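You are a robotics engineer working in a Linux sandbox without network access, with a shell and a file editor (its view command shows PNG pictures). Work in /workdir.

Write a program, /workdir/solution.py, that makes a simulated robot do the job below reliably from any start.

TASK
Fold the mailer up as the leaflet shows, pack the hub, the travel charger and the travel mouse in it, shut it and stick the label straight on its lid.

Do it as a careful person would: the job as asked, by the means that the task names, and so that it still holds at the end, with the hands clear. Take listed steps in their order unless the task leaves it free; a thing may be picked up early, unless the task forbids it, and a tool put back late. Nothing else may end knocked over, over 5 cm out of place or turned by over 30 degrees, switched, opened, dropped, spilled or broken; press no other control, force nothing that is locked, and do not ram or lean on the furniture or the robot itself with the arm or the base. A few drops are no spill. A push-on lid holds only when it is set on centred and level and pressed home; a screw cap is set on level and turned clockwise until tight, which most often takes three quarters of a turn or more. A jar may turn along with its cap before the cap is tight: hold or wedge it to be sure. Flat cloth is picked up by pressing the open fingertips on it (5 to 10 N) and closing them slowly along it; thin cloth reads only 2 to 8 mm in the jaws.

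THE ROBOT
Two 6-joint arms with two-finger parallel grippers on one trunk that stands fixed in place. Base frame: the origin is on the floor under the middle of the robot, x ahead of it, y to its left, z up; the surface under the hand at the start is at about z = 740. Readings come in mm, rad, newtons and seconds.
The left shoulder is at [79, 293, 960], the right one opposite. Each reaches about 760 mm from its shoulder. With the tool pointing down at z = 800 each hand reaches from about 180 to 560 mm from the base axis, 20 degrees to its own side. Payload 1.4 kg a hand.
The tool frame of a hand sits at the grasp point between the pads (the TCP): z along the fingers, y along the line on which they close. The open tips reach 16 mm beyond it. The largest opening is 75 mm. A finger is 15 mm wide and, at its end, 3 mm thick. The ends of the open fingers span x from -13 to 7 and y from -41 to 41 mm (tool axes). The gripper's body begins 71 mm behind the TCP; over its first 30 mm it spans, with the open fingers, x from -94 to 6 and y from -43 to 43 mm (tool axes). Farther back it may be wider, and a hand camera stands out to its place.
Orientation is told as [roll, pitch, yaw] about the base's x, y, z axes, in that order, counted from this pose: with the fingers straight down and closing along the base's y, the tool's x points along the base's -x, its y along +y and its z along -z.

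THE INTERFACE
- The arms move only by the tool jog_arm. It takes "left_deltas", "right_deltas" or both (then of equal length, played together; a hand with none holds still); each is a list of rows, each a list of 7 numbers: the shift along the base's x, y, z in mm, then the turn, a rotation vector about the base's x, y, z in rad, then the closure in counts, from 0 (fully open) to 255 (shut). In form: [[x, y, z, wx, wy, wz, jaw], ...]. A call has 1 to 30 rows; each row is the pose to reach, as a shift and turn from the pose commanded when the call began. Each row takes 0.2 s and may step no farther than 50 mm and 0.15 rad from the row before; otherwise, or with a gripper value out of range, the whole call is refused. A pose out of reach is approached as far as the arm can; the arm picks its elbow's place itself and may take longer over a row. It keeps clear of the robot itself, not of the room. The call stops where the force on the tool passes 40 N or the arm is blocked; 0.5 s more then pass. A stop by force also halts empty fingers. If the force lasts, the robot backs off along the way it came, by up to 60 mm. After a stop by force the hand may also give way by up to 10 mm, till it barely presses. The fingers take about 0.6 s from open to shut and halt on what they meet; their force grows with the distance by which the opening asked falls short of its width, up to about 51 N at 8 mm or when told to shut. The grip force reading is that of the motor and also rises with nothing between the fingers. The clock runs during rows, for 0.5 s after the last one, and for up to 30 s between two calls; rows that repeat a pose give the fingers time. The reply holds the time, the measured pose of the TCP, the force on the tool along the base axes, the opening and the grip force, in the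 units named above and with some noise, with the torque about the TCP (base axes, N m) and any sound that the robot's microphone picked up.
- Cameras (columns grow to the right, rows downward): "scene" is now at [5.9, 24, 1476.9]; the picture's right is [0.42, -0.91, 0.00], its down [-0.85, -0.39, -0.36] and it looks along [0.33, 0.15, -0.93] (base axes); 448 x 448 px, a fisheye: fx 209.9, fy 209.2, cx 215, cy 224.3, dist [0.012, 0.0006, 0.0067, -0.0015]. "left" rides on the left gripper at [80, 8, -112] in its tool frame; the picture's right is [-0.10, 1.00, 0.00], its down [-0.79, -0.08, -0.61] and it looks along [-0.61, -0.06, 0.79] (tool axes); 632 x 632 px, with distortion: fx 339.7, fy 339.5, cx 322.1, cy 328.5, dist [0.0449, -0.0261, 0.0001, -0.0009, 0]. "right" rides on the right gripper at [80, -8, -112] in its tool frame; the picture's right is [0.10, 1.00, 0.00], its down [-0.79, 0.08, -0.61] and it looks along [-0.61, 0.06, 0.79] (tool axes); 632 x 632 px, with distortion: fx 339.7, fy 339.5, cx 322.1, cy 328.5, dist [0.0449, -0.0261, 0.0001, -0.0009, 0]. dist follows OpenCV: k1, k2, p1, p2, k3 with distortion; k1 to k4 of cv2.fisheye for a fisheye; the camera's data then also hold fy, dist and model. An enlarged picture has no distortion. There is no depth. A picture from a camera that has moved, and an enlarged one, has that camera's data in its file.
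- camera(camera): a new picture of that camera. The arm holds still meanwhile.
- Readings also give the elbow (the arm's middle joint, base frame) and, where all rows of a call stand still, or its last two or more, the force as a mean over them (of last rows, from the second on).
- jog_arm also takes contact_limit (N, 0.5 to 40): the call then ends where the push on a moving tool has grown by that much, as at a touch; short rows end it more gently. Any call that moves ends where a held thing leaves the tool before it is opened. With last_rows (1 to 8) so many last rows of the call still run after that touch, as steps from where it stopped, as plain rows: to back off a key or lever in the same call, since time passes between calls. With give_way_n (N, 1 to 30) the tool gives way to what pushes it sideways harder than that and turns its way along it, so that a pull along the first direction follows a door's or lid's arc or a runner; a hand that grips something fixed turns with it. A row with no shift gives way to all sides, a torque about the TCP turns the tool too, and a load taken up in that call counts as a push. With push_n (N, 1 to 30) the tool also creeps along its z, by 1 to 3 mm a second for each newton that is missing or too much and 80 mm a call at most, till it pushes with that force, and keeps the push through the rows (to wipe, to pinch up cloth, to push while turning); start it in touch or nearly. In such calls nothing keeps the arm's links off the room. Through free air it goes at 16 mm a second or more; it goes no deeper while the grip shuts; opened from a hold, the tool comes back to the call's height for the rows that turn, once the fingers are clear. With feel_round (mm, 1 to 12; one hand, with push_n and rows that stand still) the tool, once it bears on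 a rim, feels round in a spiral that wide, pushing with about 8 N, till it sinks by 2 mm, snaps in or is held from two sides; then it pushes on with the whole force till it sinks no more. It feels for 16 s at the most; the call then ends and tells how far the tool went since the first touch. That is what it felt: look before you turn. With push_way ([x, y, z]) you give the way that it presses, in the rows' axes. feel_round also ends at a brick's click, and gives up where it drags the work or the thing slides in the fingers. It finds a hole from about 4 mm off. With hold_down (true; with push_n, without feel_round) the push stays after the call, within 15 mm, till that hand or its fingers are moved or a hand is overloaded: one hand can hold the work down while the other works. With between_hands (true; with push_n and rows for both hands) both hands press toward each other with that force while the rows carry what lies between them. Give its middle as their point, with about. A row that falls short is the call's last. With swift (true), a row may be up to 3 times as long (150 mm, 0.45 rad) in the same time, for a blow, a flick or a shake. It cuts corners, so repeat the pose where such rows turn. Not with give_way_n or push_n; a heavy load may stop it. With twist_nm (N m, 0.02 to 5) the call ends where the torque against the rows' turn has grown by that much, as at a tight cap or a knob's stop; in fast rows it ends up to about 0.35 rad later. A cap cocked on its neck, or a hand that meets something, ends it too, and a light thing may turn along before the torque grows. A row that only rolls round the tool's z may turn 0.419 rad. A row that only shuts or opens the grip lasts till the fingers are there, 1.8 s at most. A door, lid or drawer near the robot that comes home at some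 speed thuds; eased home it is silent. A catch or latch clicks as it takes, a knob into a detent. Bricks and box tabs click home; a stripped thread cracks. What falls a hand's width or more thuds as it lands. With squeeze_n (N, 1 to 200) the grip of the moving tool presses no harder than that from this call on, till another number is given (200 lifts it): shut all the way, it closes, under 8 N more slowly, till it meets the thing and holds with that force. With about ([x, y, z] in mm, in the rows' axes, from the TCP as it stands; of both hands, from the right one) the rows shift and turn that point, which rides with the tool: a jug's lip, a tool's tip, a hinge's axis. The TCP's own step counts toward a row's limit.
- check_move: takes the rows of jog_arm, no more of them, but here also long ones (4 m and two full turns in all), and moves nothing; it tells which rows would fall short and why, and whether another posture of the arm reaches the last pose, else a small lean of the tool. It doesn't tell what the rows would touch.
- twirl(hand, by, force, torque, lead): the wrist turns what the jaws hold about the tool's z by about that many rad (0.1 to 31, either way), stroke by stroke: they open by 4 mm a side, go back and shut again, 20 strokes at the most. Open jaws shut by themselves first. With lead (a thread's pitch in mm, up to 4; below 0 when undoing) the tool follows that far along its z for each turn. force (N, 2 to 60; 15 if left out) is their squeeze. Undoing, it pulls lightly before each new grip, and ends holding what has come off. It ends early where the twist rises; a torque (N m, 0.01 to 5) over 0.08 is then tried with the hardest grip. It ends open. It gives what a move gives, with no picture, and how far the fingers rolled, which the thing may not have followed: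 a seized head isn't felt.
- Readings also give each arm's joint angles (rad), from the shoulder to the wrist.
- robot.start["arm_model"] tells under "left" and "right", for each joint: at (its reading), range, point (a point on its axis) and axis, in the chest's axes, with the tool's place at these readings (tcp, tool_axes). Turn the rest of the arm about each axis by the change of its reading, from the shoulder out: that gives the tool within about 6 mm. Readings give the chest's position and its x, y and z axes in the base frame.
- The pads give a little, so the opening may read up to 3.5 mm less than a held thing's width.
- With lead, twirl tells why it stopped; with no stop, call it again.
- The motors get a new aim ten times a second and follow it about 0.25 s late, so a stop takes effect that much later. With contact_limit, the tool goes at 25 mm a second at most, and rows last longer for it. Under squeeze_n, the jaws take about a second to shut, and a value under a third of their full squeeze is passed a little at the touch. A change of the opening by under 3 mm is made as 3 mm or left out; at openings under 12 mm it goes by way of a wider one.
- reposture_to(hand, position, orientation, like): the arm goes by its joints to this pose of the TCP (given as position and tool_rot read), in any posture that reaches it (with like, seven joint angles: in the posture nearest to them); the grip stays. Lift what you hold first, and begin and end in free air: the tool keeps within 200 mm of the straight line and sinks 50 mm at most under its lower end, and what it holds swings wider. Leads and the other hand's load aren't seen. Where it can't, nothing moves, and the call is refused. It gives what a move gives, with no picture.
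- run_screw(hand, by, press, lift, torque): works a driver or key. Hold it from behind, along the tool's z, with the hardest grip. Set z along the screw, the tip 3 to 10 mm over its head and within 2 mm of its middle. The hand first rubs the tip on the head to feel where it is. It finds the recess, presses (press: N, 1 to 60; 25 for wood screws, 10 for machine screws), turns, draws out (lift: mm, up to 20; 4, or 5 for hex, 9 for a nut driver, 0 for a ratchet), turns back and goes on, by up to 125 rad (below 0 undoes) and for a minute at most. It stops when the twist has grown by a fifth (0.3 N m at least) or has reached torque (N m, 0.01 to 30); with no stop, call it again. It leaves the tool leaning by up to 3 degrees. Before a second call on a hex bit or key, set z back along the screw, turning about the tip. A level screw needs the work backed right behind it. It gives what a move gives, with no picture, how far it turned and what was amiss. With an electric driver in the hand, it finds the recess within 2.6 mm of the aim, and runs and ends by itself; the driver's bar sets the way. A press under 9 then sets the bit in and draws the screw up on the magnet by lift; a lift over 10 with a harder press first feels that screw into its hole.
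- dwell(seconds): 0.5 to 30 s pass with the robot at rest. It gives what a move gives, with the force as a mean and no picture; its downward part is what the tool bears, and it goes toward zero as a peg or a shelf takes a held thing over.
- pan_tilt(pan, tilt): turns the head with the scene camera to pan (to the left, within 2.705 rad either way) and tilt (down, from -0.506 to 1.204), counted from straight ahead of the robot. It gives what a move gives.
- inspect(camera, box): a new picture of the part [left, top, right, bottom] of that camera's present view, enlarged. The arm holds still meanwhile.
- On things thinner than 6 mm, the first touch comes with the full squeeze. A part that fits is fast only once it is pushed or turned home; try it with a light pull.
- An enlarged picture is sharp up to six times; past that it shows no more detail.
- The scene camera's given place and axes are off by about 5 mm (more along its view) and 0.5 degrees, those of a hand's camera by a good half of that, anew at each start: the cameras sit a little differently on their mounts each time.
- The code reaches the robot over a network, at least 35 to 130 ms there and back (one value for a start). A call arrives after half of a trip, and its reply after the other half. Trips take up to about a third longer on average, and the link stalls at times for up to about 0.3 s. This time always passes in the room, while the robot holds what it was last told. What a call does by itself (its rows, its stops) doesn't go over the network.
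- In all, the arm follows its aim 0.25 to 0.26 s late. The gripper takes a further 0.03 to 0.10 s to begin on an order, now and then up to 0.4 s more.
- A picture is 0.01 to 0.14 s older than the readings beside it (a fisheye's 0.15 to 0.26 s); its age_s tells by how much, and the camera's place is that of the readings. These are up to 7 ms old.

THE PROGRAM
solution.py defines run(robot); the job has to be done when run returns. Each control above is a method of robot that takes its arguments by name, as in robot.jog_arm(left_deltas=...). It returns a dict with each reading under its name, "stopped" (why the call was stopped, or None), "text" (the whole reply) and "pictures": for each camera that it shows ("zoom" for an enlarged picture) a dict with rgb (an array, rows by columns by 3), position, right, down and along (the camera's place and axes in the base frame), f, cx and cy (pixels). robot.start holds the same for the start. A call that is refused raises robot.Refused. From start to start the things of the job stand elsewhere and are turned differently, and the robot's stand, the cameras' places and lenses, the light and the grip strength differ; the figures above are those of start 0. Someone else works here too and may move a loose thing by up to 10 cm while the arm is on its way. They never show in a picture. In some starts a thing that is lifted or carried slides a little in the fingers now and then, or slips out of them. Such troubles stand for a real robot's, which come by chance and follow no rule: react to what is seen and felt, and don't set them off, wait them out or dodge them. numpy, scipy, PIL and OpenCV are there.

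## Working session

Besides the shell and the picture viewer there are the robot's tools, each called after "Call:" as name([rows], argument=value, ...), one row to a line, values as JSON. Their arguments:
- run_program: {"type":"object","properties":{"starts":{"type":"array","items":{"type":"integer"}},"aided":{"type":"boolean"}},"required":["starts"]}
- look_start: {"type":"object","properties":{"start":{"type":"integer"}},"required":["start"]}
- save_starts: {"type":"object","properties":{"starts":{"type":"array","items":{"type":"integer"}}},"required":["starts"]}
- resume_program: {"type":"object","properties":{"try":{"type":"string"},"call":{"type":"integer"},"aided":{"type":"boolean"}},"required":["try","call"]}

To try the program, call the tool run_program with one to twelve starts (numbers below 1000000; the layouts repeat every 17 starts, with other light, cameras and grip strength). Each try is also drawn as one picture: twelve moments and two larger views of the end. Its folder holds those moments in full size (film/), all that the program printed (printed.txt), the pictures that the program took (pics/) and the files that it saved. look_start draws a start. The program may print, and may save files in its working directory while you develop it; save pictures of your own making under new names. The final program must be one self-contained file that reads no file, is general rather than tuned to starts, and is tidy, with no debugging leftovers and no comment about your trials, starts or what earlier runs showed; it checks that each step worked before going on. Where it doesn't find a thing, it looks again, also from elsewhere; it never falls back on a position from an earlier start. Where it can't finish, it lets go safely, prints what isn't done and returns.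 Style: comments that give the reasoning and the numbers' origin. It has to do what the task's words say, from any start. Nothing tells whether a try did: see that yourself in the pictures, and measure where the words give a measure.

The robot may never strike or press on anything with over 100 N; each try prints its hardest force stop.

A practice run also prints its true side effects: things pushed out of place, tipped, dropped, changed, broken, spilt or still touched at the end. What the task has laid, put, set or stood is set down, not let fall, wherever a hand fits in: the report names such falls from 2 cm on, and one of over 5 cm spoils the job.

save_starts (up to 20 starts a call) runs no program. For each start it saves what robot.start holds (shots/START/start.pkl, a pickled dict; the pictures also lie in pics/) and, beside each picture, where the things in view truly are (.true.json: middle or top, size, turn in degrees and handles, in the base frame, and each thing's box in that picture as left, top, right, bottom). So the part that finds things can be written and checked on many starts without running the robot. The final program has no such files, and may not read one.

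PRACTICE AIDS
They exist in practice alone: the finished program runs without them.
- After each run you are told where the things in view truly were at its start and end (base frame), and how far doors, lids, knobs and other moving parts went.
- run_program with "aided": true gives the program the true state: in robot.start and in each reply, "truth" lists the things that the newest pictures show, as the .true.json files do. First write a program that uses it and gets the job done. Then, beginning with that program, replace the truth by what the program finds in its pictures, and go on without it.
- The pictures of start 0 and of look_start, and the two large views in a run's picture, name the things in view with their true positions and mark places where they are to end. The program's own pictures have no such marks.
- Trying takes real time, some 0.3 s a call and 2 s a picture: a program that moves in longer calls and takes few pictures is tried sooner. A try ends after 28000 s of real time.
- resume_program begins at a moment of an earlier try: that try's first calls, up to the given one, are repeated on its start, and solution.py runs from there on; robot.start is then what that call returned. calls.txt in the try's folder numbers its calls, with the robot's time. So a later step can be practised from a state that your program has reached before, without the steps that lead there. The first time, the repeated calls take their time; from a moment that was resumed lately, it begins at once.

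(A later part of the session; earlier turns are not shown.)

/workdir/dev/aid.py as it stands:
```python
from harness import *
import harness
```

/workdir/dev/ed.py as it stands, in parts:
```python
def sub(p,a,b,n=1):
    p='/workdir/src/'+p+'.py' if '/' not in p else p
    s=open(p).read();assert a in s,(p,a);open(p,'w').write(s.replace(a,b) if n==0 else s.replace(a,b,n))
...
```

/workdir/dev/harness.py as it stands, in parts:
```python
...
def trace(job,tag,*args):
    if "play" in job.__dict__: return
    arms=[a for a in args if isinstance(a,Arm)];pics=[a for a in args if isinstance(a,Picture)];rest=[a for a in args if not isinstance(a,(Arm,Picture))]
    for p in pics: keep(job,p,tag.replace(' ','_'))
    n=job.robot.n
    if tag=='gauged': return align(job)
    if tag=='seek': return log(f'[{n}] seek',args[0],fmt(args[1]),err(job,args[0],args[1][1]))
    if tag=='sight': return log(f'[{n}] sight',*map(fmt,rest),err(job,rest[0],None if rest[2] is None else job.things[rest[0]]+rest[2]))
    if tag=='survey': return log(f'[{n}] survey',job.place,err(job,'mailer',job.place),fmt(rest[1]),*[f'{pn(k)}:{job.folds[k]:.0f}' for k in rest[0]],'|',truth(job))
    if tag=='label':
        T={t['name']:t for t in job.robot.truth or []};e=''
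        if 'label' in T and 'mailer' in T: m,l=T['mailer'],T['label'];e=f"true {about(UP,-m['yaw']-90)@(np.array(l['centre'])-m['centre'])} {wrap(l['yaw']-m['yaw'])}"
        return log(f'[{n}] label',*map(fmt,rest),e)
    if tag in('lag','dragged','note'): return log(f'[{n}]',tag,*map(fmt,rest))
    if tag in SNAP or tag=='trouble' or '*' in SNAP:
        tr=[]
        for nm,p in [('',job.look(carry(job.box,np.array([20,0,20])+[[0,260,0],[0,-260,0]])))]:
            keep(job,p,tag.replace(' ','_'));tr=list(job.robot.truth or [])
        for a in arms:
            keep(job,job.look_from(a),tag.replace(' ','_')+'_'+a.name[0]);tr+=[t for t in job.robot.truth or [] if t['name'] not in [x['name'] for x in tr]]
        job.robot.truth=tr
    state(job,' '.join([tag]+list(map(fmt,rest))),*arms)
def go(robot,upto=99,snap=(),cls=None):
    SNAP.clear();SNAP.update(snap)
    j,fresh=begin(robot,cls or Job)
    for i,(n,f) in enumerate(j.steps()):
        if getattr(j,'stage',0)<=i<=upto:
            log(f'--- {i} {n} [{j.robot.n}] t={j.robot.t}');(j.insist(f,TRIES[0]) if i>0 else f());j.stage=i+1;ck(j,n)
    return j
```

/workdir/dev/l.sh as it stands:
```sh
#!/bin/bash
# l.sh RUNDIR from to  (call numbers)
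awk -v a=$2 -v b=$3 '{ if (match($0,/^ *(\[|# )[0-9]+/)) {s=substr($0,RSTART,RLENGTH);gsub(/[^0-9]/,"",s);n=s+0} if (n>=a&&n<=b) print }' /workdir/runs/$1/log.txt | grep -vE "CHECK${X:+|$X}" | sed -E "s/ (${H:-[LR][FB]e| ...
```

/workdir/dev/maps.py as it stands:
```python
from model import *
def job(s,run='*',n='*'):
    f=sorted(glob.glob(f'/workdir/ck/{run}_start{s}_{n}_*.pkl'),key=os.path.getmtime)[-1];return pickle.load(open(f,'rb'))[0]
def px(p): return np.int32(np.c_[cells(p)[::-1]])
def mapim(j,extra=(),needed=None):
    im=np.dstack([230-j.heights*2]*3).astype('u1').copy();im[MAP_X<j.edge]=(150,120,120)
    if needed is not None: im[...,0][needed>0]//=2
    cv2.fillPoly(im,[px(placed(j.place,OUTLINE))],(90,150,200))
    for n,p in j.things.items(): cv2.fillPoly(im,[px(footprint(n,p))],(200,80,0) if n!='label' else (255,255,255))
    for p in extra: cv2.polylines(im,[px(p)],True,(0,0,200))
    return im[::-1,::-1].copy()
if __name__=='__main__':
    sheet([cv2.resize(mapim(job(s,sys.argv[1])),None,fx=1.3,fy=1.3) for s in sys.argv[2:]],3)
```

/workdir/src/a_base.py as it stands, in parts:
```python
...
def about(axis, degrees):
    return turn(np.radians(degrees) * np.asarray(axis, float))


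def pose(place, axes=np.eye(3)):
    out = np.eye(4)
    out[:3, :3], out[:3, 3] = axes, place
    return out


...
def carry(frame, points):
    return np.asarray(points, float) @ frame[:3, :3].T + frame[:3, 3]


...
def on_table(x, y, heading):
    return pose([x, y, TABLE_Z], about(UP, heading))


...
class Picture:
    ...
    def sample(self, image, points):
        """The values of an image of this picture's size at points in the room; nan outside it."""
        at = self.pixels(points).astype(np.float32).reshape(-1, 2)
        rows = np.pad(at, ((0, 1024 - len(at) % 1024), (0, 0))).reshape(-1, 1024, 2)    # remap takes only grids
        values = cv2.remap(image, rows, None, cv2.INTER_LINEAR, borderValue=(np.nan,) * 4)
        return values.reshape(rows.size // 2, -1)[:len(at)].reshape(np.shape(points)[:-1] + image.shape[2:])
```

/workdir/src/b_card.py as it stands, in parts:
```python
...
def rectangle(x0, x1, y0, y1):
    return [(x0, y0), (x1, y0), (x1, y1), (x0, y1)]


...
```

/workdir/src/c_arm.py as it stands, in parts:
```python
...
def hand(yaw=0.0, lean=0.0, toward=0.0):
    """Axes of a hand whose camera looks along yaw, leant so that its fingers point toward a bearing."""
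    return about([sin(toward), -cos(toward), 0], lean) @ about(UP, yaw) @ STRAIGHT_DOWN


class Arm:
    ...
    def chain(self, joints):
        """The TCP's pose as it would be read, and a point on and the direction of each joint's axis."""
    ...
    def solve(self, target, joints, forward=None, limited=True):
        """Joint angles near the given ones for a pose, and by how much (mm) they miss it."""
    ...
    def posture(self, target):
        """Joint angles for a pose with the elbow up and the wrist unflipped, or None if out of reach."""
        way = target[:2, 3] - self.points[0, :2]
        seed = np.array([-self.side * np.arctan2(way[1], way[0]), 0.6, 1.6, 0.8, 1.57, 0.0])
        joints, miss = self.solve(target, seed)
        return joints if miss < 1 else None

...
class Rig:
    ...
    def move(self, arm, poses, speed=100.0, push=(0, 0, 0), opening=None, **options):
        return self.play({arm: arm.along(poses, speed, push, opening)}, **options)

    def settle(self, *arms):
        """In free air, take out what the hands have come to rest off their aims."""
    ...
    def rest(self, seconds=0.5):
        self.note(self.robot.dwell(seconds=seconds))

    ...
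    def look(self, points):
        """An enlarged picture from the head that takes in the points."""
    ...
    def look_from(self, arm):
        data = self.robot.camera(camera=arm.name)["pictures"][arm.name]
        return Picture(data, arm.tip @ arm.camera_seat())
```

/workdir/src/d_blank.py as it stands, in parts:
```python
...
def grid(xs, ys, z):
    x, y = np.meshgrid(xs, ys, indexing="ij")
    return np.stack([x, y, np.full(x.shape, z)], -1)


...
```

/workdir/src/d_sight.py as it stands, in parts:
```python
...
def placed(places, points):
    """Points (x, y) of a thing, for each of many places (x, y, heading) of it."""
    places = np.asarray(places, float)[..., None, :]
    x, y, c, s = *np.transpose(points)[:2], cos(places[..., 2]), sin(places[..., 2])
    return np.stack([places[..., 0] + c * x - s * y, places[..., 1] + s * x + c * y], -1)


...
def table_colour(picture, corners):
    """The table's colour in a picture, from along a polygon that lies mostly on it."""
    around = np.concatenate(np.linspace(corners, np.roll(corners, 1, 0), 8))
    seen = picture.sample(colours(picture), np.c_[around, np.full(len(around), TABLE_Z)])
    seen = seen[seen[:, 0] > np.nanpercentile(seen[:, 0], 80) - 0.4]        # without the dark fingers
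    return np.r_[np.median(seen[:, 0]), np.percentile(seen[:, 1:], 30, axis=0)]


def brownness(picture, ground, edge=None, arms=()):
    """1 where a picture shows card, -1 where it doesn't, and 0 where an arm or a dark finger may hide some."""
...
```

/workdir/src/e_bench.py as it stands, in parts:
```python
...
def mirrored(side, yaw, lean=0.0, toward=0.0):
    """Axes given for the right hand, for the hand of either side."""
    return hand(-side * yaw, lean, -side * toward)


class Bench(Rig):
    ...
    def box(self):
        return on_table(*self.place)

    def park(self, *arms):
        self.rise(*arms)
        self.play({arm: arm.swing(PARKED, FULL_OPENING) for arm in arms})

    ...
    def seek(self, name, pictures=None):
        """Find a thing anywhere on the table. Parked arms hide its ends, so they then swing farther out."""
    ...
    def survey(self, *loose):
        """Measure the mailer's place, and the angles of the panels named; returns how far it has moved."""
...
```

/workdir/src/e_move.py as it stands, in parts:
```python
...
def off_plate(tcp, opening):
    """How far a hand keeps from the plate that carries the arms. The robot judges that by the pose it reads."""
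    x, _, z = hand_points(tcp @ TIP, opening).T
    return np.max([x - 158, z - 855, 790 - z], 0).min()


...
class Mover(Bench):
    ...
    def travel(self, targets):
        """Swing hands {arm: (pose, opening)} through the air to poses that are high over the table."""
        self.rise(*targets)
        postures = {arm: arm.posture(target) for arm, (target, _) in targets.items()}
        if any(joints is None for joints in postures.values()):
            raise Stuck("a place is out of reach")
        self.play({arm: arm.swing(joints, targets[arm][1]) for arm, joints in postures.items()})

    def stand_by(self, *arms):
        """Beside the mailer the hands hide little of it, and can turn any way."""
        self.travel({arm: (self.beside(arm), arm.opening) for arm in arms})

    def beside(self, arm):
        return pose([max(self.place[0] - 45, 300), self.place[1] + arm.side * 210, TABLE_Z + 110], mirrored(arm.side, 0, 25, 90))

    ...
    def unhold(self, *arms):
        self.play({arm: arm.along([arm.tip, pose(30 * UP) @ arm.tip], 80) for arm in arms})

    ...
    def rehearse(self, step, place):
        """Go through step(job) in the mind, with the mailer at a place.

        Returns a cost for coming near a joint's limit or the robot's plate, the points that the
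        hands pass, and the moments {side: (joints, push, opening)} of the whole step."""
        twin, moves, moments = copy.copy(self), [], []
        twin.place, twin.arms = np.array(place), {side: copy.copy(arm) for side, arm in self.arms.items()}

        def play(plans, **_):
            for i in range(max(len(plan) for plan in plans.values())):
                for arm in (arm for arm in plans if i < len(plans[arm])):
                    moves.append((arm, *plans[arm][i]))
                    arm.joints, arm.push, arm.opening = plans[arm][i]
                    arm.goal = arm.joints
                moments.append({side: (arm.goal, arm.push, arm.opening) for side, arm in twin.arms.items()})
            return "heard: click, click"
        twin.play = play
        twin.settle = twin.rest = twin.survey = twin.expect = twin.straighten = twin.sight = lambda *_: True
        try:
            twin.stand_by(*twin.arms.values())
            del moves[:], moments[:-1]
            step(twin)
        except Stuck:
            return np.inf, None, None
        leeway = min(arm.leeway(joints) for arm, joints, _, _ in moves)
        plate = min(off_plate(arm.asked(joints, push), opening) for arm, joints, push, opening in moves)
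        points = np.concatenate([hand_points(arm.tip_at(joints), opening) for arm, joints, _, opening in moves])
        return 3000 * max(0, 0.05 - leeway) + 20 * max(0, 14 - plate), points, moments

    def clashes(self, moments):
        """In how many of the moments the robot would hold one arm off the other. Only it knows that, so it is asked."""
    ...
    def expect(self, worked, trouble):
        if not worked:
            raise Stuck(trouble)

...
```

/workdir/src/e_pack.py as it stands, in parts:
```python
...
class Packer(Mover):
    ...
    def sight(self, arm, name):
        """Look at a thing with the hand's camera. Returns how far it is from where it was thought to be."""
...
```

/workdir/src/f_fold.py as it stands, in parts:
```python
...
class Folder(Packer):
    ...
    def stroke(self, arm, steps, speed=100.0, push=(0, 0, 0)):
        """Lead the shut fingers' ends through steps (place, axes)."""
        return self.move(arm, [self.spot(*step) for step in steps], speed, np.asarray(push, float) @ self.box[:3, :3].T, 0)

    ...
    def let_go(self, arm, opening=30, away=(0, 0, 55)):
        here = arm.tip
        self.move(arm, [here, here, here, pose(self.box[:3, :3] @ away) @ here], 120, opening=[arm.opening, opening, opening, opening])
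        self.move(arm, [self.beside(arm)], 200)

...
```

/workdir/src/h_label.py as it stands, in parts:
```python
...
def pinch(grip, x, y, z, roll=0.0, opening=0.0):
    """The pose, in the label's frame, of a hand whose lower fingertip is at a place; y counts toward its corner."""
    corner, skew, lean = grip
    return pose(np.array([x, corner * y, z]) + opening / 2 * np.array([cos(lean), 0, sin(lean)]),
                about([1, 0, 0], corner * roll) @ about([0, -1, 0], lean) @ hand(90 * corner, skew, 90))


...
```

```bash
cd /workdir && cat > dev/t41.py <<'E'
import sys;sys.path.insert(0,'/workdir/dev')
from maps import *
from multiprocessing import Pool
j=job(59,'090',520);j.__class__=Job;arm=j.arms[RIGHT]
G=[(c,s,l) for c in SIDES for l in (55,45,35) for s in range(-75,76,15)]
def ok(poses):
    q=arm.posture(poses[0])
    if q is None: return 'x'
    for p in poses:
        q,m=arm.solve(p,q)
        if m>1: return str(np.argmin(np.minimum(q-arm.low,arm.high-q)))
        if off_plate(arm.chain(q)[0],26)<10: return 'p'
    return '.'
def peel(a):
    place,g=a;at=lambda *s:on_table(*place)@pinch(g,*s);x, z = LIP - 15 * sin(g[2]), 75 + 15 * cos(g[2])
    return ok([at(-70, 41, 125, 0, 26),at(-62, 41, 66, 0, 26),at(x,41,z),at(x+10,24,z+42,17),at(x+12,5,z+75,20),at(x+10,0,z+100,10)])
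def lay(a):
    place,g=a;lean=g[2]
    at=lambda slope,roll=0,above=0:on_table(*place)@pose([0,LABEL_Y,LID_Z+above])@pinch(g,45.5 - 60.7 * cos(slope) - 15 * sin(lean), 41, 60.7 * sin(slope) + 15 * cos(lean), roll)
    return ok([at(49,0,50),at(49),at(7),at(7)@pose([0,0,-30])])
def show(name,f,p):
    r=''.join(f((p,g)) for g in G);print(f'{name:5}{str(p):18}',' '.join(r[i:i+11] for i in range(0,len(r),11)))
print(' '*24+'L55         L45         L35         R55         R45         R35   (skew -75..75)')
for p in [(355,-10,0),(335,-10,0),(355,-60,-10),(400,-10,0),(355,50,10)]: show('lay',lay,p)
for x,y in [(388,-397),(370,-420),(432,-330),(494,-256),(540,-150),(657,-173),(720,-250),(676,-366),(530,-540),(432,-462)]:
    for h in (-35,0,20,40): show('peel',peel,(x,y,h))
E
python3 dev/t41.py
```

```text
                        L55         L45         L35         R55         R45         R35   (skew -75..75)
lay  (355, -10, 0)      xxxx.....33 xxxx......3 xxxx....... xxxxxxx2333 xxxxxxx.... xxxxxxx....
lay  (335, -10, 0)      xxxx..p..33 xxxx......3 xxxx......3 xxxxxxx3333 xxxxxxx2..3 xxxxxxx5...
lay  (355, -60, -10)    xxxx.....33 xxxx......3 xxxx......3 xxxxxxx2233 xxxxxxx2333 xxxxxxxx..3
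lay  (400, -10, 0)      xxxx......3 xxxx....... xxxx....... xxxxxx..... xxxxxx5.... xxxxxx5....
lay  (355, 50, 10)      xxxx......3 xxxx....... xxxx....... xxxxxx..... xxxxxx5.... xxxxxx5....
peel (388, -397, -35)   xx.....2xxp xx......2.3 xx........4 xxxxxxxpppp xxxxx22.ppp xxxx5....pp
peel (388, -397, 0)     ....xx2xxxx .....2.xxxx .......xxxx x3xx.....xx x4.......xx x4.......xx
peel (388, -397, 20)    .pxxxxxxxxx ..xx2xxxxxx ...2.xxxxxx xxx2....xxx xx2.....xxx 33......xxx
peel (388, -397, 40)    xxxxxxxxxxx xxxxxxxxxxx xxxxxxxxxxx x33....xxxx x32....xxxx x2.....xxxx
peel (370, -420, -35)   xx....2xxxx xx.....22.x xx.......5x xxxxxxxpppp xxxx.2.pppp xxxx5...ppp
peel (370, -420, 0)     ...2xxxxxxx ....22xxxxx ......5xxxx 2xxx.....xx 332......xx 3........xx
peel (370, -420, 20)    pxxxxxxxxxx .xxxxxxxxxx ..22xxxxxxx xx22....xxx xx2.....xxx x3......xxx
peel (370, -420, 40)    xxxxxxxxxxx xxxxxxxxxxx xxxxxxxxxxx x33....xxxx x32....xxxx x2.....xxxx
peel (432, -330, -35)   xxx.....33x xxx......33 xxx.......3 xxxxxxxxpp. xxxxxx..... xxxxxx.....
peel (432, -330, 0)     x.....2.xxx x.......xxx x.......5xx xx........x xx........x xx........x
peel (432, -330, 20)    ....x2xxxxx ......xxxxx ......xxxxx 333......xx 33.......xx 3........xx
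peel (432, -330, 40)    xxxxxxxxxxx 33xxxxxxxxx ....xxxxxxx x33....xxxx 33.....xxxx 33.....xxxx
peel (494, -256, -35)   xxxx.....33 xxxx.....33 xxxx......3 xxxxxxx.333 xxxxxxx.... xxxxxxxx..x
peel (494, -256, 0)     x........3x x.........x xx.......5x xxx.......x xxx.......x xxx.......x
peel (494, -256, 20)    ........xxx .......5xxx .......5xxx 33.......xx 3........xx 3........xx
peel (494, -256, 40)    .....xxxxxx .....xxxxxx .....xxxxxx 33......xxx 33......xxx 3.......xxx
peel (540, -150, -35)   xxxxx....33 xxxxx.....3 xxxxx.....3 xxxxxxxxxxx xxxxxxxxxxx xxxxxxxxxxx
peel (540, -150, 0)     xx.......33 xx3.......3 xxx.......3 xxxx....... xxxx....... xxxx.......
peel (540, -150, 20)    x........xx x........xx x........xx x4........x x4........x x5.......3x
peel (540, -150, 40)    .......xxxx .......xxxx .......xxxx 3.......xxx 3.......xxx 3.......xxx
peel (657, -173, -35)   xxxxxx....3 xxxxxx..... xxxxxx..... xxxxxxxx..x xxxxxxxxxxx xxxxxxxxxxx
peel (657, -173, 0)     xxx.......3 xxx2......3 xxxx......3 xxx.......4 xxx.......4 xxx......2x
peel (657, -173, 20)    x........xx x2.......xx xx......2xx 3.......2xx 3.......xxx 3......2xxx
peel (657, -173, 40)    .......xxxx ......xxxxx ......xxxxx 3......xxxx ......2xxxx ......xxxxx
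peel (720, -250, -35)   xxxxxx..... xxxxxx..... xxxxxxx.... xxxxxxx.... xxxxxxx...x xxxxxxxxxxx
peel (720, -250, 0)     xxx.......3 xxx2......2 xxxx2....2x xx.......xx xx......2xx xx522.22xxx
peel (720, -250, 20)    x2......xxx x2.....2xxx xx22.252xxx .......xxxx ......2xxxx .....2xxxxx
peel (720, -250, 40)    ......xxxxx .....xxxxxx x...2xxxxxx .....2xxxxx .....xxxxxx ....2xxxxxx
peel (676, -366, -35)   xxxx2.....3 xxxxx...... xxxxx2..... xxxxx...... xxxxx...... xxxxxx.....
peel (676, -366, 0)     x2.......xx x4.......xx xx2.....2xx x.......2xx x.......xxx x......2xxx
peel (676, -366, 20)    .......xxxx .......xxxx ......2xxxx 3......xxxx ......2xxxx ......xxxxx
peel (676, -366, 40)    ....xxxxxxx x..xxxxxxxx xxxxxxxxxxx 3....xxxxxx .....xxxxxx .....xxxxxx
peel (530, -540, -35)   xx........3 xx........3 xx........4 xxx.......x xxx.......x xxx.......x
peel (530, -540, 0)     ......xxxxx ......xxxxx ......xxxxx 3.......xxx 3.......xxx 3......xxxx
peel (530, -540, 20)    ....xxxxxxx x..xxxxxxxx xxxxxxxxxxx 33....xxxxx 3.....xxxxx 3.....xxxxx
peel (530, -540, 40)    xxxxxxxxxxx xxxxxxxxxxx xxxxxxxxxxx 3....xxxxxx 3....xxxxxx 3....xxxxxx
peel (432, -462, -35)   xx.......3x xx........x xx........x xxx.....pp. xxxx....... xxx5.......
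peel (432, -462, 0)     .......xxxx ......xxxxx ......5xxxx 33.......xx 3........xx 3.......xxx
peel (432, -462, 20)    x3xxxxxxxxx 3...xxxxxxx ....xxxxxxx x33....xxxx 33.....xxxx 3......xxxx
peel (432, -462, 40)    xxxxxxxxxxx xxxxxxxxxxx xxxxxxxxxxx x3....xxxxx 33....xxxxx 33....xxxxx
```

```bash
cd /workdir && cat dev/ed.py && cat > src/h_label.py <<'E'


# ---------------------------------------------------------------- the label
# Its frame lies under its middle, with x from its free lip toward the feeder's back.

LABEL_X = 45.5                      # half of its length along x
LIP = -15.0                         # from here forward it stands out from the feeder, and here it bends
FLAP = LABEL_X - LIP                # the part beyond that line
CORNER = 41.0                       # from its middle to the fingers, which then lie just within its side
FEEDER_Z, LID_Z = 75.0, 57.5
LABEL_Y = -21.0                     # the leaflet draws it this far right of the lid's middle
# A way to hold the lip: the corner (the fingers' slanting edges point away from the label), the turn of
# the hand within the plane of its pads, the lean of that plane from upright, and how far the
# fingertips are from the line on which the label bends.
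Grip = namedtuple("Grip", "corner skew lean short")
LEANS = (55, 50, 45, 40)            # a flatter hand bends the lip less, but takes more room before the robot
LABEL_GRIPS = sorted((Grip(corner, skew, lean, 15.0) for corner in SIDES for skew in range(-30, 46, 15) for lean in LEANS),
                     key=lambda grip: 10 * (grip.corner != LEFT) + abs(grip.skew) - 4 * grip.lean)
PRESSING = mirrored(LEFT, 70, 35, 105)      # axes of the hand that presses it on


def pinch(grip, x, y, z, roll=0.0, opening=0.0):
    """The pose, in the label's frame, of a hand whose lower fingertip is at a place; y counts toward its corner."""
    return pose(np.array([x, grip.corner * y, z]) + opening / 2 * np.array([cos(grip.lean), 0, sin(grip.lean)]),
                about([1, 0, 0], grip.corner * roll) @ about([0, -1, 0], grip.lean) @ hand(90 * grip.corner, grip.skew, 90))


def outline_in(picture, brown, plane, places, rim, out):
    """Of places (x, y, turn) in a plane, the one at which a rim best has paper within it and card outside.

    Returns it with a score that is 1 where that is so all along the rim."""
    def card(step):
        points = placed(places, rim + step * out)
        return np.nan_to_num(picture.sample(brown, carry(plane, np.dstack([points, 0 * points[..., 0]])))).mean(1)
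    scores = (card(1) + card(3) - card(-1) - card(-3)) / 4
    return places[scores.argmax()], scores.max()


class Labeller(Shutter):
    def peel(self, grip):
        """Lift the lip's corner with the lower finger, pinch it, and peel the label off from that corner."""
        arm = self.arms[RIGHT]

        def at(x, y, z, roll=0.0, opening=0.0):
            return on_table(*self.things["label"]) @ pinch(grip, x, y, FEEDER_Z + z, roll, opening)
        self.travel({arm: (at(-70, CORNER, 50, 0, 26), FULL_OPENING)})
        self.move(arm, [at(-65, CORNER, 25, 0, 26)] * 2)
        self.expect(self.sight(arm, "label") < 20, "the label isn't where it was")
        self.move(arm, [at(-65, CORNER, 25, 0, 26), at(-62, CORNER, -9, 0, 26)], 100, opening=26)
        self.settle(arm)
        self.move(arm, [at(-38, CORNER, -9, 0, 26), at(-33, CORNER, 2, 0, 20), at(-28, CORNER, 8, 0, 6)], 40, opening=[26, 20, 6])
        x, z = LIP - grip.short * sin(grip.lean), grip.short * cos(grip.lean)
        # Jaws that shut hard at once jerk the paper taut; jaws that stay loose let the peeling turn it.
        self.move(arm, [at(x, CORNER, z)] * 2, opening=0, squeeze_n=7)
        self.move(arm, [arm.aim] * 5, squeeze_n=30)
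        trace(self, "pinched", arm)
        # The corner rises on an arc toward the opposite one, so that the glue lets go bit by bit.
        self.move(arm, [at(x + ahead, y, z + up, roll) for up, ahead, y, roll in [
            (8, 2, 41, 5), (18, 5, 38, 10), (30, 8, 32, 14), (42, 10, 24, 17), (56, 12, 15, 17), (75, 12, 5, 12),
            (100, 10, 0, 0)]], 40)
        trace(self, "peeled", arm)

    def over_lid(self, grip, slope, above=0.0):
        """The pose of the hand for which a label that slopes so has its far edge at, or above, its place on the lid."""
        return self.box @ pose([LABEL_X, LABEL_Y, LID_Z + above]) @ pinch(
            grip, -FLAP * cos(slope) - grip.short * sin(grip.lean), CORNER, FLAP * sin(slope) + grip.short * cos(grip.lean))

    def slip(self, grip, slope):
        """How far the label that hangs 20 mm over the lid has slid out of the jaws, and turned in them; None if unseen.

        The other hand's camera faces it squarely, so that its sagging doesn't show as either."""
        self.rest()
        picture = self.look_from(self.arms[LEFT])
        brown = brownness(picture, table_colour(picture, placed(self.place, rectangle(-90, 90, -200, 150))))
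        plane = self.box @ pose([LABEL_X, LABEL_Y, LID_Z + 20], about([0, 1, 0], slope))
        (out, _, turned), score = outline_in(picture, brown, plane, np.mgrid[-18:18:0.5, :1, -20:20:0.5].reshape(3, -1).T,
                                             np.outer(np.arange(-36, 37, 3), [0, 1]), np.array([1, 0]))
        trace(self, "slip", picture, out, turned, score)
        return (out - grip.corner * CORNER * sin(turned), turned) if score > 0.5 else None

    def lay(self, grip):
        """Lay the label down. It sticks where it first touches, so it is set straight while it still hangs free."""
        arm, slope = self.arms[RIGHT], 102 - grip.lean      # it sags by 12 degrees from the plane of the pads
        self.move(arm, [self.over_lid(grip, slope, 50)], 120)
        self.stroke(self.arms[LEFT], [((75, 30, 135), mirrored(LEFT, 130, 25, 115))], 150)
        for _ in range(4):
            self.move(arm, [self.over_lid(grip, slope, 20)], 60)
            self.settle(arm)
            slip = self.slip(grip, slope)
            # Paper reads 0.2 to 0.4 mm in the jaws.
            self.expect(slip or arm.gap > 0.1, "the label hasn't come off its feeder")
            out, turned = slip or (0, 0)
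            grip = grip._replace(short=grip.short + out, skew=grip.skew - turned)
            if abs(out) < 3 and abs(turned) < 2:
                break
        # On an arc round the far edge's place each corner comes down at that place, however much it sags.
        self.move(arm, [self.over_lid(grip, slope + 20, 15)], 60)
        self.move(arm, [self.over_lid(grip, lower) for lower in np.linspace(slope + 20, 7, 7)], 30)
        trace(self, "laid", arm)

    def label_on_lid(self):
        """The label's place in the mailer's frame, or None if it isn't seen on the lid."""
        picture = self.look(carry(self.box, grid([-90, 90], [-130, 130], LID_Z)).reshape(-1, 3))
        brown, lid = brownness(picture, self.ground), self.box @ pose(LID_Z * UP)
        out = np.repeat([(1, 0), (-1, 0), (0, 1), (0, -1)], 9, 0)
        rim = (out + out[:, ::-1] * np.tile(np.linspace(-0.8, 0.8, 9), 4)[:, None]) * np.divide(LOOKS["label"][:2], 2)
        place, around = np.array([0, LABEL_Y, 0]), np.mgrid[-10:11, -10:11, -10:11].reshape(3, -1).T
        for step in (2.5, 0.3):
            place, score = outline_in(picture, brown, lid, place + step * around, rim, out)
        trace(self, "label", picture, place, score)
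        return place if score > 0.45 else None

    def pin(self):
        """Hold the label down with the other hand while the fingers are drawn out from under its corner."""
        arm, pinner = self.arms[RIGHT], self.arms[LEFT]
        self.stroke(pinner, [((25, LABEL_Y, LID_Z + above), PRESSING) for above in (32, 10)], 150)
        self.settle(pinner)
        self.stroke(pinner, [((25, LABEL_Y, LID_Z), PRESSING)], 30, -3 * UP)
        self.move(arm, [arm.aim] * 3 + [arm.aim @ pose([0, 0, -30])], 40, opening=9, squeeze_n=200)
        trace(self, "out", arm, pinner)
        self.move(arm, [pose(self.box[:3, :3] @ [25, -140, 20]) @ arm.aim, self.beside(arm)], 150)
        self.unhold(pinner)

    def press_on(self):
        """Dab the label on all over, from its middle out; a wiping finger would drag it."""
        arm = self.arms[LEFT]
        for x, ys in ((0, (0, -20, -41, 20, 41)), (30, range(41, -42, -20)), (-28, range(-41, 42, 20))):
            for y in ys:
                # The lip is still bent up from the jaws, so the finger comes down on it from higher.
                dab = [((x, LABEL_Y + y, LID_Z + z), PRESSING) for z in (22 if x < 0 else 10, 0, 0, 10)]
                self.stroke(arm, dab, 100, np.outer([0, 0, -6, 0], UP))
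        self.let_go(arm, 0, (0, 50, 30))
        trace(self, "stuck")

    def fetch_label(self, grip):
        self.peel(grip)
        self.lay(grip)
        self.pin()

    def label_grip(self):
        """The plainest grip in which the hands reach all the way; failing that, the one that comes nearest."""
        costs = {}
        for grip in LABEL_GRIPS:
            costs[grip], _, moments = self.rehearse(lambda job: job.fetch_label(grip), self.place)
            if costs[grip] < 60 and not self.clashes(moments):
                return grip
        self.expect(min(costs.values()) < np.inf, "the label is out of reach")
        return min(costs, key=costs.get)

    def stick_label(self):
        """Step 8 of the leaflet."""
        self.park(*self.arms.values())
        self.survey()
        grip = None
        if self.label_on_lid() is None:
            self.seek("label")
            grip = self.label_grip()
            trace(self, "note", grip)
        self.stand_by(self.arms[LEFT])
        if grip:
            self.fetch_label(grip)
        self.press_on()
        self.park(*self.arms.values())
        self.survey()
        place = self.label_on_lid()
        self.expect(place is not None and abs(place[2]) < 5, "the label isn't straight on the lid")
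E
cat > dev/p1.py <<'E'
import sys;sys.path.insert(0,'/workdir/dev')
from ed import *
sub('e_move','''        twin.settle = twin.rest = twin.survey = twin.expect = twin.straighten = twin.sight = lambda *_: True
''','''        twin.settle = twin.rest = twin.survey = twin.expect = twin.sight = lambda *_: True
        twin.slip = lambda *_: None
''')
E
python3 dev/p1.py; grep -n "def survey" -A22 src/e_bench.py; grep -n "def table_colour" -A8 src/*.py
```

```text
def sub(p,a,b,n=1):
    p='/workdir/src/'+p+'.py' if '/' not in p else p
    s=open(p).read();assert a in s,(p,a);open(p,'w').write(s.replace(a,b) if n==0 else s.replace(a,b,n))
def redef(p,name,new):
    """replace a whole def (method or function)"""
    import re
    p='/workdir/src/'+p+'.py';s=open(p).read();m=re.search(r'^( *)def '+name+r'\(.*\n(?:(?:\1 +.*)?\n)*',s,re.M);assert m,name
    body=m[0].rstrip('\n');open(p,'w').write(s[:m.start()]+new.strip('\n')+(m[0][len(body):] if new.strip() else '')+s[m.end():])
202:    def survey(self, *loose):
203-        """Measure the mailer's place, and the angles of the panels named; returns how far it has moved."""
204-        before, folds = self.place, self.folds
205-        for margin in (40, 160, 40, 40):
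206-            frames = panel_frames(self.box, folds)
207-            corners = np.concatenate([carry(frames[name], np.pad(PANELS[name][3], ((0, 0), (0, 1)))) for name in PANELS])
208-            picture = self.look(np.r_[corners + [margin, margin, 0], corners - [margin, margin, 0]])
209-            brown = brownness(picture, self.ground, self.edge, self.arms.values())
210-            last, (self.place, self.folds, covered) = self.place, fit_mailer(picture, brown, self.place, folds, loose)
211-            trace(self, "survey", picture, loose, covered)
212-            if margin < 100 and covered > 0.6 and np.linalg.norm(shift(last, self.place) * [1, 1, 3]) < 25:
213-                return np.linalg.norm(shift(before, self.place) * [1, 1, 2])
214-        raise Stuck("the mailer isn't to be seen as it should be")
src/d_sight.py:138:def table_colour(picture, corners):
src/d_sight.py-139-    """The table's colour in a picture, from along a polygon that lies mostly on it."""
src/d_sight.py-140-    around = np.concatenate(np.linspace(corners, np.roll(corners, 1, 0), 8))
src/d_sight.py-141-    seen = picture.sample(colours(picture), np.c_[around, np.full(len(around), TABLE_Z)])
src/d_sight.py-142-    seen = seen[seen[:, 0] > np.nanpercentile(seen[:, 0], 80) - 0.4]        # without the dark fingers
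src/d_sight.py-143-    return np.r_[np.median(seen[:, 0]), np.percentile(seen[:, 1:], 30, axis=0)]
src/d_sight.py-144-
src/d_sight.py-145-
src/d_sight.py-146-def brownness(picture, ground, edge=None, arms=()):
```

```bash
cd /workdir && cat > dev/p1.py <<'E'
import sys;sys.path.insert(0,'/workdir/dev')
from ed import *
sub('e_bench','''            if margin < 100 and covered > 0.6 and''','''            # The label covers a third of what is seen of the shut box.
            if margin < 100 and covered > 0.55 and''')
sub('/workdir/dev/harness.py',"if tag=='label':","if tag in('label','slip'):")
E
python3 dev/p1.py; cat > solution.py <<'E'
import sys;sys.path.insert(0,'/workdir/dev')
from aid import *
TRIES[0]=1
@safe
def run(robot): go(robot,snap={'laid','out','stuck'})
E
```

```text
(no output)
```

Call:
resume_program(try="090_start66", call=529, aided=true)

```text
start 66: the program ran to its end; ended at 1047 s after 69 calls; force stops 0; side effects: none; picture: runs/092_start66/film.png
truly, at the start (base frame, mm): mailer middle [440.0, -98.0, 741.0], turned 162.0 degrees; hub middle [528.0, 287.0, 748.0], turned 153.0 degrees; mailer inside top [439.0, -102.0, 743.0], turned 162.0 degrees; travel charger middle [486.0, -411.0, 751.0], turned 11.0 degrees; travel mouse middle [326.0, 215.0, 752.0], turned -22.0 degrees; label middle [600.0, -354.0, 815.0], turned -86.0 degrees; mailer right inner wall middle [255.0, -38.0, 741.0], turned to 0.0 degrees (shut 90.0, open 0.0); mailer right front ear middle [347.0, 20.0, 741.0], turned to -0.0 degrees (shut 90.0, open 0.0); mailer right wall top middle [284.0, -48.0, 741.0], turned to 0.0 degrees (shut 90.0, open 0.0); mailer right outer wall middle [315.0, -58.0, 741.0], turned to -0.0 degrees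 (shut 90.0, open 0.0); mailer right back ear middle [296.0, -140.0, 741.0], turned to 0.0 degrees (shut 90.0, open 0.0); mailer front wall middle [466.0, -18.0, 741.0], turned to 0.0 degrees (shut 90.0, open 0.0); mailer tuck flap middle [364.0, -335.0, 741.0], turned to -0.0 degrees (shut 90.0, open 0.0); mailer back wall middle [414.0, -180.0, 741.0], turned to -0.0 degrees (shut 90.0, open 0.0); mailer right lid wing middle [281.0, -225.0, 741.0], turned to 0.0 degrees (shut 90.0, open 0.0); orange clip caddy middle [290.0, 350.0, 759.0], turned -84.0 degrees
truly, at the end (base frame, mm): mailer middle [368.0, -11.0, 741.0], turned -80.0 degrees; label middle [373.0, -33.0, 801.0], turned -78.0 degrees; orange clip caddy middle [290.0, 350.0, 759.0], turned -84.0 degrees; mailer right wall top middle [386.0, -110.0, 799.0], turned to 81.2 degrees (shut 90.0, open 0.0); mailer right front ear middle [355.0, -116.0, 769.0], turned to 89.5 degrees (shut 90.0, open 0.0); mailer left wall top middle [350.0, 87.0, 799.0], turned to 80.0 degrees (shut 90.0, open 0.0); mailer right outer wall middle [387.0, -113.0, 770.0], turned to 89.6 degrees (shut 90.0, open 0.0); mailer right lid wing middle [384.0, -102.0, 778.0], turned to 91.1 degrees (shut 90.0, open 0.0); mailer right inner wall middle [385.0, -106.0, 772.0], turned to 98.0 degrees (shut 90.0, open 0.0); mailer left outer wall middle [349.0, 90.0, 770.0], turned to 89.6 degrees (shut 90.0, open 0.0); mailer left front ear middle [318.0, 81.0, 769.0], turned to 89.5 degrees (shut 90.0, open 0.0); mailer left inner wall middle [351.0, 83.0, 772.0], turned to 99.1 degrees (shut 90.0, open 0.0); mailer left lid wing middle [351.0, 78.0, 778.0], turned to 92.3 degrees (shut 90.0, open 0.0)
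truly, parts that move: mailer right inner wall turns from 90 (shut) to 0 (open) degrees: 0 at the start, 0 to 98.1 on the way, 98 at the end; mailer right front ear turns from 90 (shut) to 0 (open) degrees: -0 at the start, -0 to 89.5 on the way, 89.5 at the end; mailer right wall top turns from 90 (shut) to 0 (open) degrees: 0 at the start, 0 to 81.2 on the way, 81.2 at the end; mailer right outer wall turns from 90 (shut) to 0 (open) degrees: -0 at the start, -0 to 89.6 on the way, 89.6 at the end; mailer right back ear turns from 90 (shut) to 0 (open) degrees: 0 at the start, 0 to 0 on the way, 0 at the end; mailer front wall turns from 90 (shut) to 0 (open) degrees: 0 at the start, 0 to 89.2 on the way, 89.1 at the end; mailer tuck flap turns from 90 (shut) to 0 (open) degrees: -0 at the start, -0 to 91.8 on the way, 91.7 at the end; mailer back wall turns from 90 (shut) to 0 (open) degrees: -0 at the start, -0 to 91.3 on the way, 91.3 at the end
```

Call:
resume_program(try="090_start59", call=520, aided=true)

```text
start 59: the program ran to its end; ended at 1079 s after 59 calls; force stops 0; side effects: kit label is still touched; kit box right dust is still touched; picture: runs/093_start59/film.png
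truly, at the start (base frame, mm): mailer middle [412.0, -159.0, 741.0], turned 19.0 degrees; hub middle [399.0, 338.0, 748.0], turned -67.0 degrees; mailer inside top [410.0, -156.0, 743.0], turned 19.0 degrees; travel charger middle [299.0, -445.0, 751.0], turned -27.0 degrees; travel mouse middle [463.0, 470.0, 752.0], turned 97.0 degrees; label middle [388.0, -397.0, 815.0], turned -81.0 degrees; orange clip caddy middle [290.0, 350.0, 759.0], turned -84.0 degrees; mailer left outer wall middle [287.0, -203.0, 741.0], turned to -0.0 degrees (shut 90.0, open 0.0); mailer left wall top middle [257.0, -213.0, 741.0], turned to 0.0 degrees (shut 90.0, open 0.0); mailer left back ear middle [266.0, -121.0, 741.0], turned to 0.0 degrees (shut 90.0, open 0.0); mailer left inner wall middle [227.0, -223.0, 741.0], turned to 0.0 degrees (shut 90.0, open 0.0); mailer left front ear middle [321.0, -279.0, 741.0], turned to -0.0 degrees (shut 90.0, open 0.0); mailer left lid wing middle [249.0, -36.0, 741.0], turned to 0.0 degrees (shut 90.0, open 0.0); mailer back wall middle [384.0, -79.0, 741.0], turned to -0.0 degrees (shut 90.0, open 0.0); mailer front wall middle [439.0, -239.0, 741.0], turned to 0.0 degrees (shut 90.0, open 0.0); mailer lid middle [356.0, 0.0, 741.0], turned to -0.0 degrees (shut 90.0, open 0.0)
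truly, at the end (base frame, mm): mailer middle [401.0, -202.0, 741.0], turned -112.0 degrees; hub middle [421.0, -254.0, 751.0], turned -112.0 degrees; mailer inside top [404.0, -204.0, 743.0], turned -112.0 degrees; travel charger middle [373.0, -241.0, 754.0], turned -112.0 degrees; travel mouse middle [423.0, -165.0, 755.0], turned 67.0 degrees; label middle [474.0, -319.0, 817.0], turned -112.0 degrees; mailer right lid wing middle [406.0, -314.0, 855.0], turned to 63.6 degrees (shut 90.0, open 0.0); mailer left back ear middle [472.0, -119.0, 771.0], turned to 80.5 degrees (shut 90.0, open 0.0); mailer left lid wing middle [476.0, -135.0, 855.0], turned to 92.3 degrees (shut 90.0, open 0.0); mailer left inner wall middle [446.0, -92.0, 796.0], turned to 63.1 degrees (shut 90.0, open 0.0); mailer left wall top middle [456.0, -67.0, 782.0], turned to 54.4 degrees (shut 90.0, open 0.0); mailer left outer wall middle [448.0, -87.0, 760.0], turned to 40.9 degrees (shut 90.0, open 0.0); mailer right wall top middle [363.0, -295.0, 799.0], turned to 78.8 degrees (shut 90.0, open 0.0); mailer right back ear middle [394.0, -308.0, 771.0], turned to 89.5 degrees (shut 90.0, open 0.0); label feeder middle [412.0, -384.0, 777.0], turned -90.0 degrees; mailer left front ear middle [409.0, -98.0, 769.0], turned to 89.4 degrees (shut 90.0, open 0.0)
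truly, parts that move: mailer left outer wall turns from 90 (shut) to 0 (open) degrees: -0 at the start, -0.1 to 90.5 on the way, 40.9 at the end; mailer left wall top turns from 90 (shut) to 0 (open) degrees: 0 at the start, -0.2 to 93.8 on the way, 54.4 at the end; mailer left back ear turns from 90 (shut) to 0 (open) degrees: 0 at the start, -4.8 to 141.5 on the way, 80.5 at the end; mailer left inner wall turns from 90 (shut) to 0 (open) degrees: 0 at the start, 0 to 112.6 on the way, 63.1 at the end; mailer left front ear turns from 90 (shut) to 0 (open) degrees: -0 at the start, -14.2 to 153.6 on the way, 89.4 at the end; mailer left lid wing turns from 90 (shut) to 0 (open) degrees: 0 at the start, -1.3 to 155.4 on the way, 92.3 at the end; mailer back wall turns from 90 (shut) to 0 (open) degrees: -0 at the start, -0.5 to 87.1 on the way, 82.8 at the end; mailer front wall turns from 90 (shut) to 0 (open) degrees: 0 at the start, 0 to 149.2 on the way, 88.6 at the end
```

```bash
cd /workdir; for r in 092_start66 093_start59; do echo "== $r"; H='[LR][FB]e|[LR][iotw]' W=200 dev/l.sh $r 0 2000 | uniq | head -30; done; head -3 runs/093_start59/calls.txt; sed -n 518,524p runs/093_start59/calls.txt | cut -c1-150; sed -n 518,524p runs/090_start59/calls.txt | cut -c1-150
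```

```text
== 092_start66
RESUMED /workdir/ck/090_start66_529_t941.2.pkl 941.2
--- 12 the label [529] t=941.2
[531] survey [359.5 -10. 10.8] err[ 1.1 -0.4 0.6] 0.97 | box 368,-11,741 h10 F~89
[532] label [-10. -43.9 0. ] 0.06 true [ 168.9 -378.1 74. ] -6.0
[541] seek label (0.60,[ 589.7 -351.4 4.6]) err[-1.8 0.5 0.4]
[543] note (1,0,55,15.00)
[547] sight label 0.61 [-1. -0.6 -0.2] err[-2.8 -0.1 0.2]
[552] pinched: box 368,-11,741 h10 B=91 F=89 lid=88 tuck=92 | r off [ 0.8 -0.8 0.3] F [5 0 0] g0.3
[553] peeled: box 368,-11,741 h10 B=91 F=89 lid=88 tuck=92 | r off [-0.6 -1. -1.3] F [ 0 -1 -2] g0.3
[558] label 13.00 10.50 0.84 true [ 18.3 -11.4 98. ] 5.0
[561] label -1.50 -0.50 0.98 true [ 7.7 -19.6 106. ] -5.0
[565] laid: box 368,-11,741 h10 B=91 F=89 lid=88 tuck=92 | r off [ 0.3 -0.9 -0.2] F [-1 -1 2] g0.3
[573] out: box 368,-11,741 h10 B=91 F=89 lid=88 tuck=92 | r off [ 1. -2.2 -1.5] F [ 0 2 -1] g8.7 | l off [-0.8 -1.1 4.4] F [ 1 4 12] g0.0
[594] stuck: box 368,-11,741 h10 B=91 F=89 lid=88 tuck=92
[596] survey [359.5 -10. 10.8] err[ 1.1 -0.4 0.6] 0.66 | box 368,-11,741 h10 F~89
[597] label [ 2.2 -21.9 1.6] 0.94 true [ 1.1 -22.5 60. ] 2.0
== 093_start59
RESUMED /workdir/ck/090_start59_520_t993.7.pkl 991.1
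--- 12 the label [520] t=991.1
[522] survey [459. -97. 49.] err[75.8 27.9 80.9] 0.96 | box 383,-120,741 h-32 B~89 F~90 lid=-11 tuck=52
[523] survey [ 461. -105. 45.8] err[77.8 19.9 77.7] 0.97 | box 383,-120,741 h-32 B~88 F~90 lid=-11 tuck=52
[524] survey [ 461. -111. 39.4] err[77.8 13.9 71.3] 0.96 | box 383,-120,741 h-32 B~88 F~89 lid=-11 tuck=52
[525] label [ 2.8 -9.1 -24.1] 0.04 true [ 151. -232.3 74. ] 41.0
[534] seek label (0.64,[ 388.9 -401.5 9.5]) err[0.4 0.4 0.4]
[536] note (-1,0,55,15.00)
[540] sight label 0.44 [-0.4 0.4 0.1] err[-0. 0.8 0.5]
[545] pinched: box 383,-120,741 h-32 B~88 F=89 | r off [ 0.2 -0.2 0.1] F [0 0 1] g0.2
[546] peeled: box 383,-120,741 h-32 B~88 F=89 | r off [ 0.2 -0.7 -1.2] F [ 1 1 -2] g0.2
[552] label 14.00 -7.50 0.07 true [107.8 49.6 95. ] 80.0
[556] laid: box 384,-117,741 h-31 B=87 lid=-9 tuck=66 | r off [ 8. -2.1 13.7] F [ 1 0 12] g0.2
[564] out: box 380,-124,753 h-50 TILT 12 B=83 F~90 lid=8 tuck=116 | r off [-0.9 -3.2 -5.8] F [ 3 -1 -3] g8.4 | l off [-6.2 -8.8 3.9] F [ 0 4 10] g0.0
EXC Stuck("the left hand can't reach [ 479. -177. 798.]") [('sol', 5), ('har', 146), ('e_m', 110), ('h_l', 162), ('h_l', 131), ('f_f', 44), ('c_a', 235), ('c_a', 146)]
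[579] exc: box 401,-202,741 h-22 B~88 F~89
[579] exc: box 401,-202,741 h-22 B~88 F~89 | l off [-14. 0.8 -10. ] F [ 1 0 -1] g0.0 | r off [-3. -1.8 -3.4] F [ 2 -1 0] g8.4
[array([ 15.1, -55.3, 56.9]), array([-171. , -135.5, 106.6])]
1 0.8 s reposture_to
2 1.7 s reposture_to
3 4.3 s jog_arm
518 989.6 s dwell
519 989.8 s camera
520 991.1 s dwell
521 995.4 s jog_arm
522 995.5 s inspect
523 995.9 s inspect
524 996.1 s inspect
518 992.1 s dwell
519 992.3 s camera
520 993.7 s dwell
521 997.9 s jog_arm
522 998.1 s inspect
523 998.3 s inspect
524 999.5 s jog_arm
```

```bash
cd /workdir && cat > dev/t42.py <<'E'
import sys;sys.path.insert(0,'/workdir/dev')
from maps import *
from multiprocessing import Pool
j=job(59,'090',520);j.__class__=Job;j.clashes=lambda m:0
def f(a):
    j.things['label']=np.array(a[0],float);j.place=np.array(a[1],float);t=time.time()
    try: g=j.label_grip();return a,tuple(g)[:3],round(j.rehearse(lambda job: job.fetch_label(g), j.place)[0]),round(time.time()-t)
    except Stuck as e: return a,e
L=[(531,-356,-15),(657,-173,38),(488,-443,19),(393,-411,-22),(494,-256,-29),(643,-379,-28),(388,-397,9),(676,-366,17),(432,-462,-12),(588,-209,-34),(388,-397,25),(432,-462,35),(540,-150,-35),(530,-540,30)]
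for r in Pool(4).map(f,[(l,(355,-10,0)) for l in L]+[(L[k],p) for k in(0,6) for p in [(335,-10,0),(359,-11,-5),(400,-10,0),(365,-60,-10),(365,50,10),(420,-100,0)]]): print(*r)
E
nproc; OMP_NUM_THREADS=1 python3 dev/t42.py
```

```text
2
((531, -356, -15), (355, -10, 0)) (1, 0, 55) 0 1
((657, -173, 38), (355, -10, 0)) (1, 0, 55) 0 1
((488, -443, 19), (355, -10, 0)) (1, -15, 55) 0 1
((393, -411, -22), (355, -10, 0)) (1, 0, 55) 0 1
((494, -256, -29), (355, -10, 0)) (1, 0, 55) 0 1
((643, -379, -28), (355, -10, 0)) (1, 0, 55) 0 1
((388, -397, 9), (355, -10, 0)) (1, 0, 40) 0 4
((676, -366, 17), (355, -10, 0)) (1, 0, 55) 0 1
((432, -462, -12), (355, -10, 0)) (1, 0, 55) 0 1
((588, -209, -34), (355, -10, 0)) (1, 0, 55) 0 1
((388, -397, 25), (355, -10, 0)) (-1, 30, 45) 43 5
((432, -462, 35), (355, -10, 0)) the label is out of reach
((540, -150, -35), (355, -10, 0)) (1, 0, 55) 0 1
((530, -540, 30), (355, -10, 0)) the label is out of reach
((531, -356, -15), (335, -10, 0)) (1, 0, 55) 0 1
((531, -356, -15), (359, -11, -5)) (1, 0, 55) 0 1
((531, -356, -15), (400, -10, 0)) (1, 0, 55) 0 1
((531, -356, -15), (365, -60, -10)) (1, 0, 55) 0 1
((531, -356, -15), (365, 50, 10)) (1, 0, 55) 0 1
((531, -356, -15), (420, -100, 0)) the label is out of reach
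((388, -397, 9), (335, -10, 0)) (1, 0, 40) 0 4
((388, -397, 9), (359, -11, -5)) (1, 0, 40) 0 4
((388, -397, 9), (400, -10, 0)) (-1, 30, 55) 0 2
((388, -397, 9), (365, -60, -10)) (1, 0, 40) 0 4
((388, -397, 9), (365, 50, 10)) (-1, 15, 55) 19 2
((388, -397, 9), (420, -100, 0)) the label is out of reach
```

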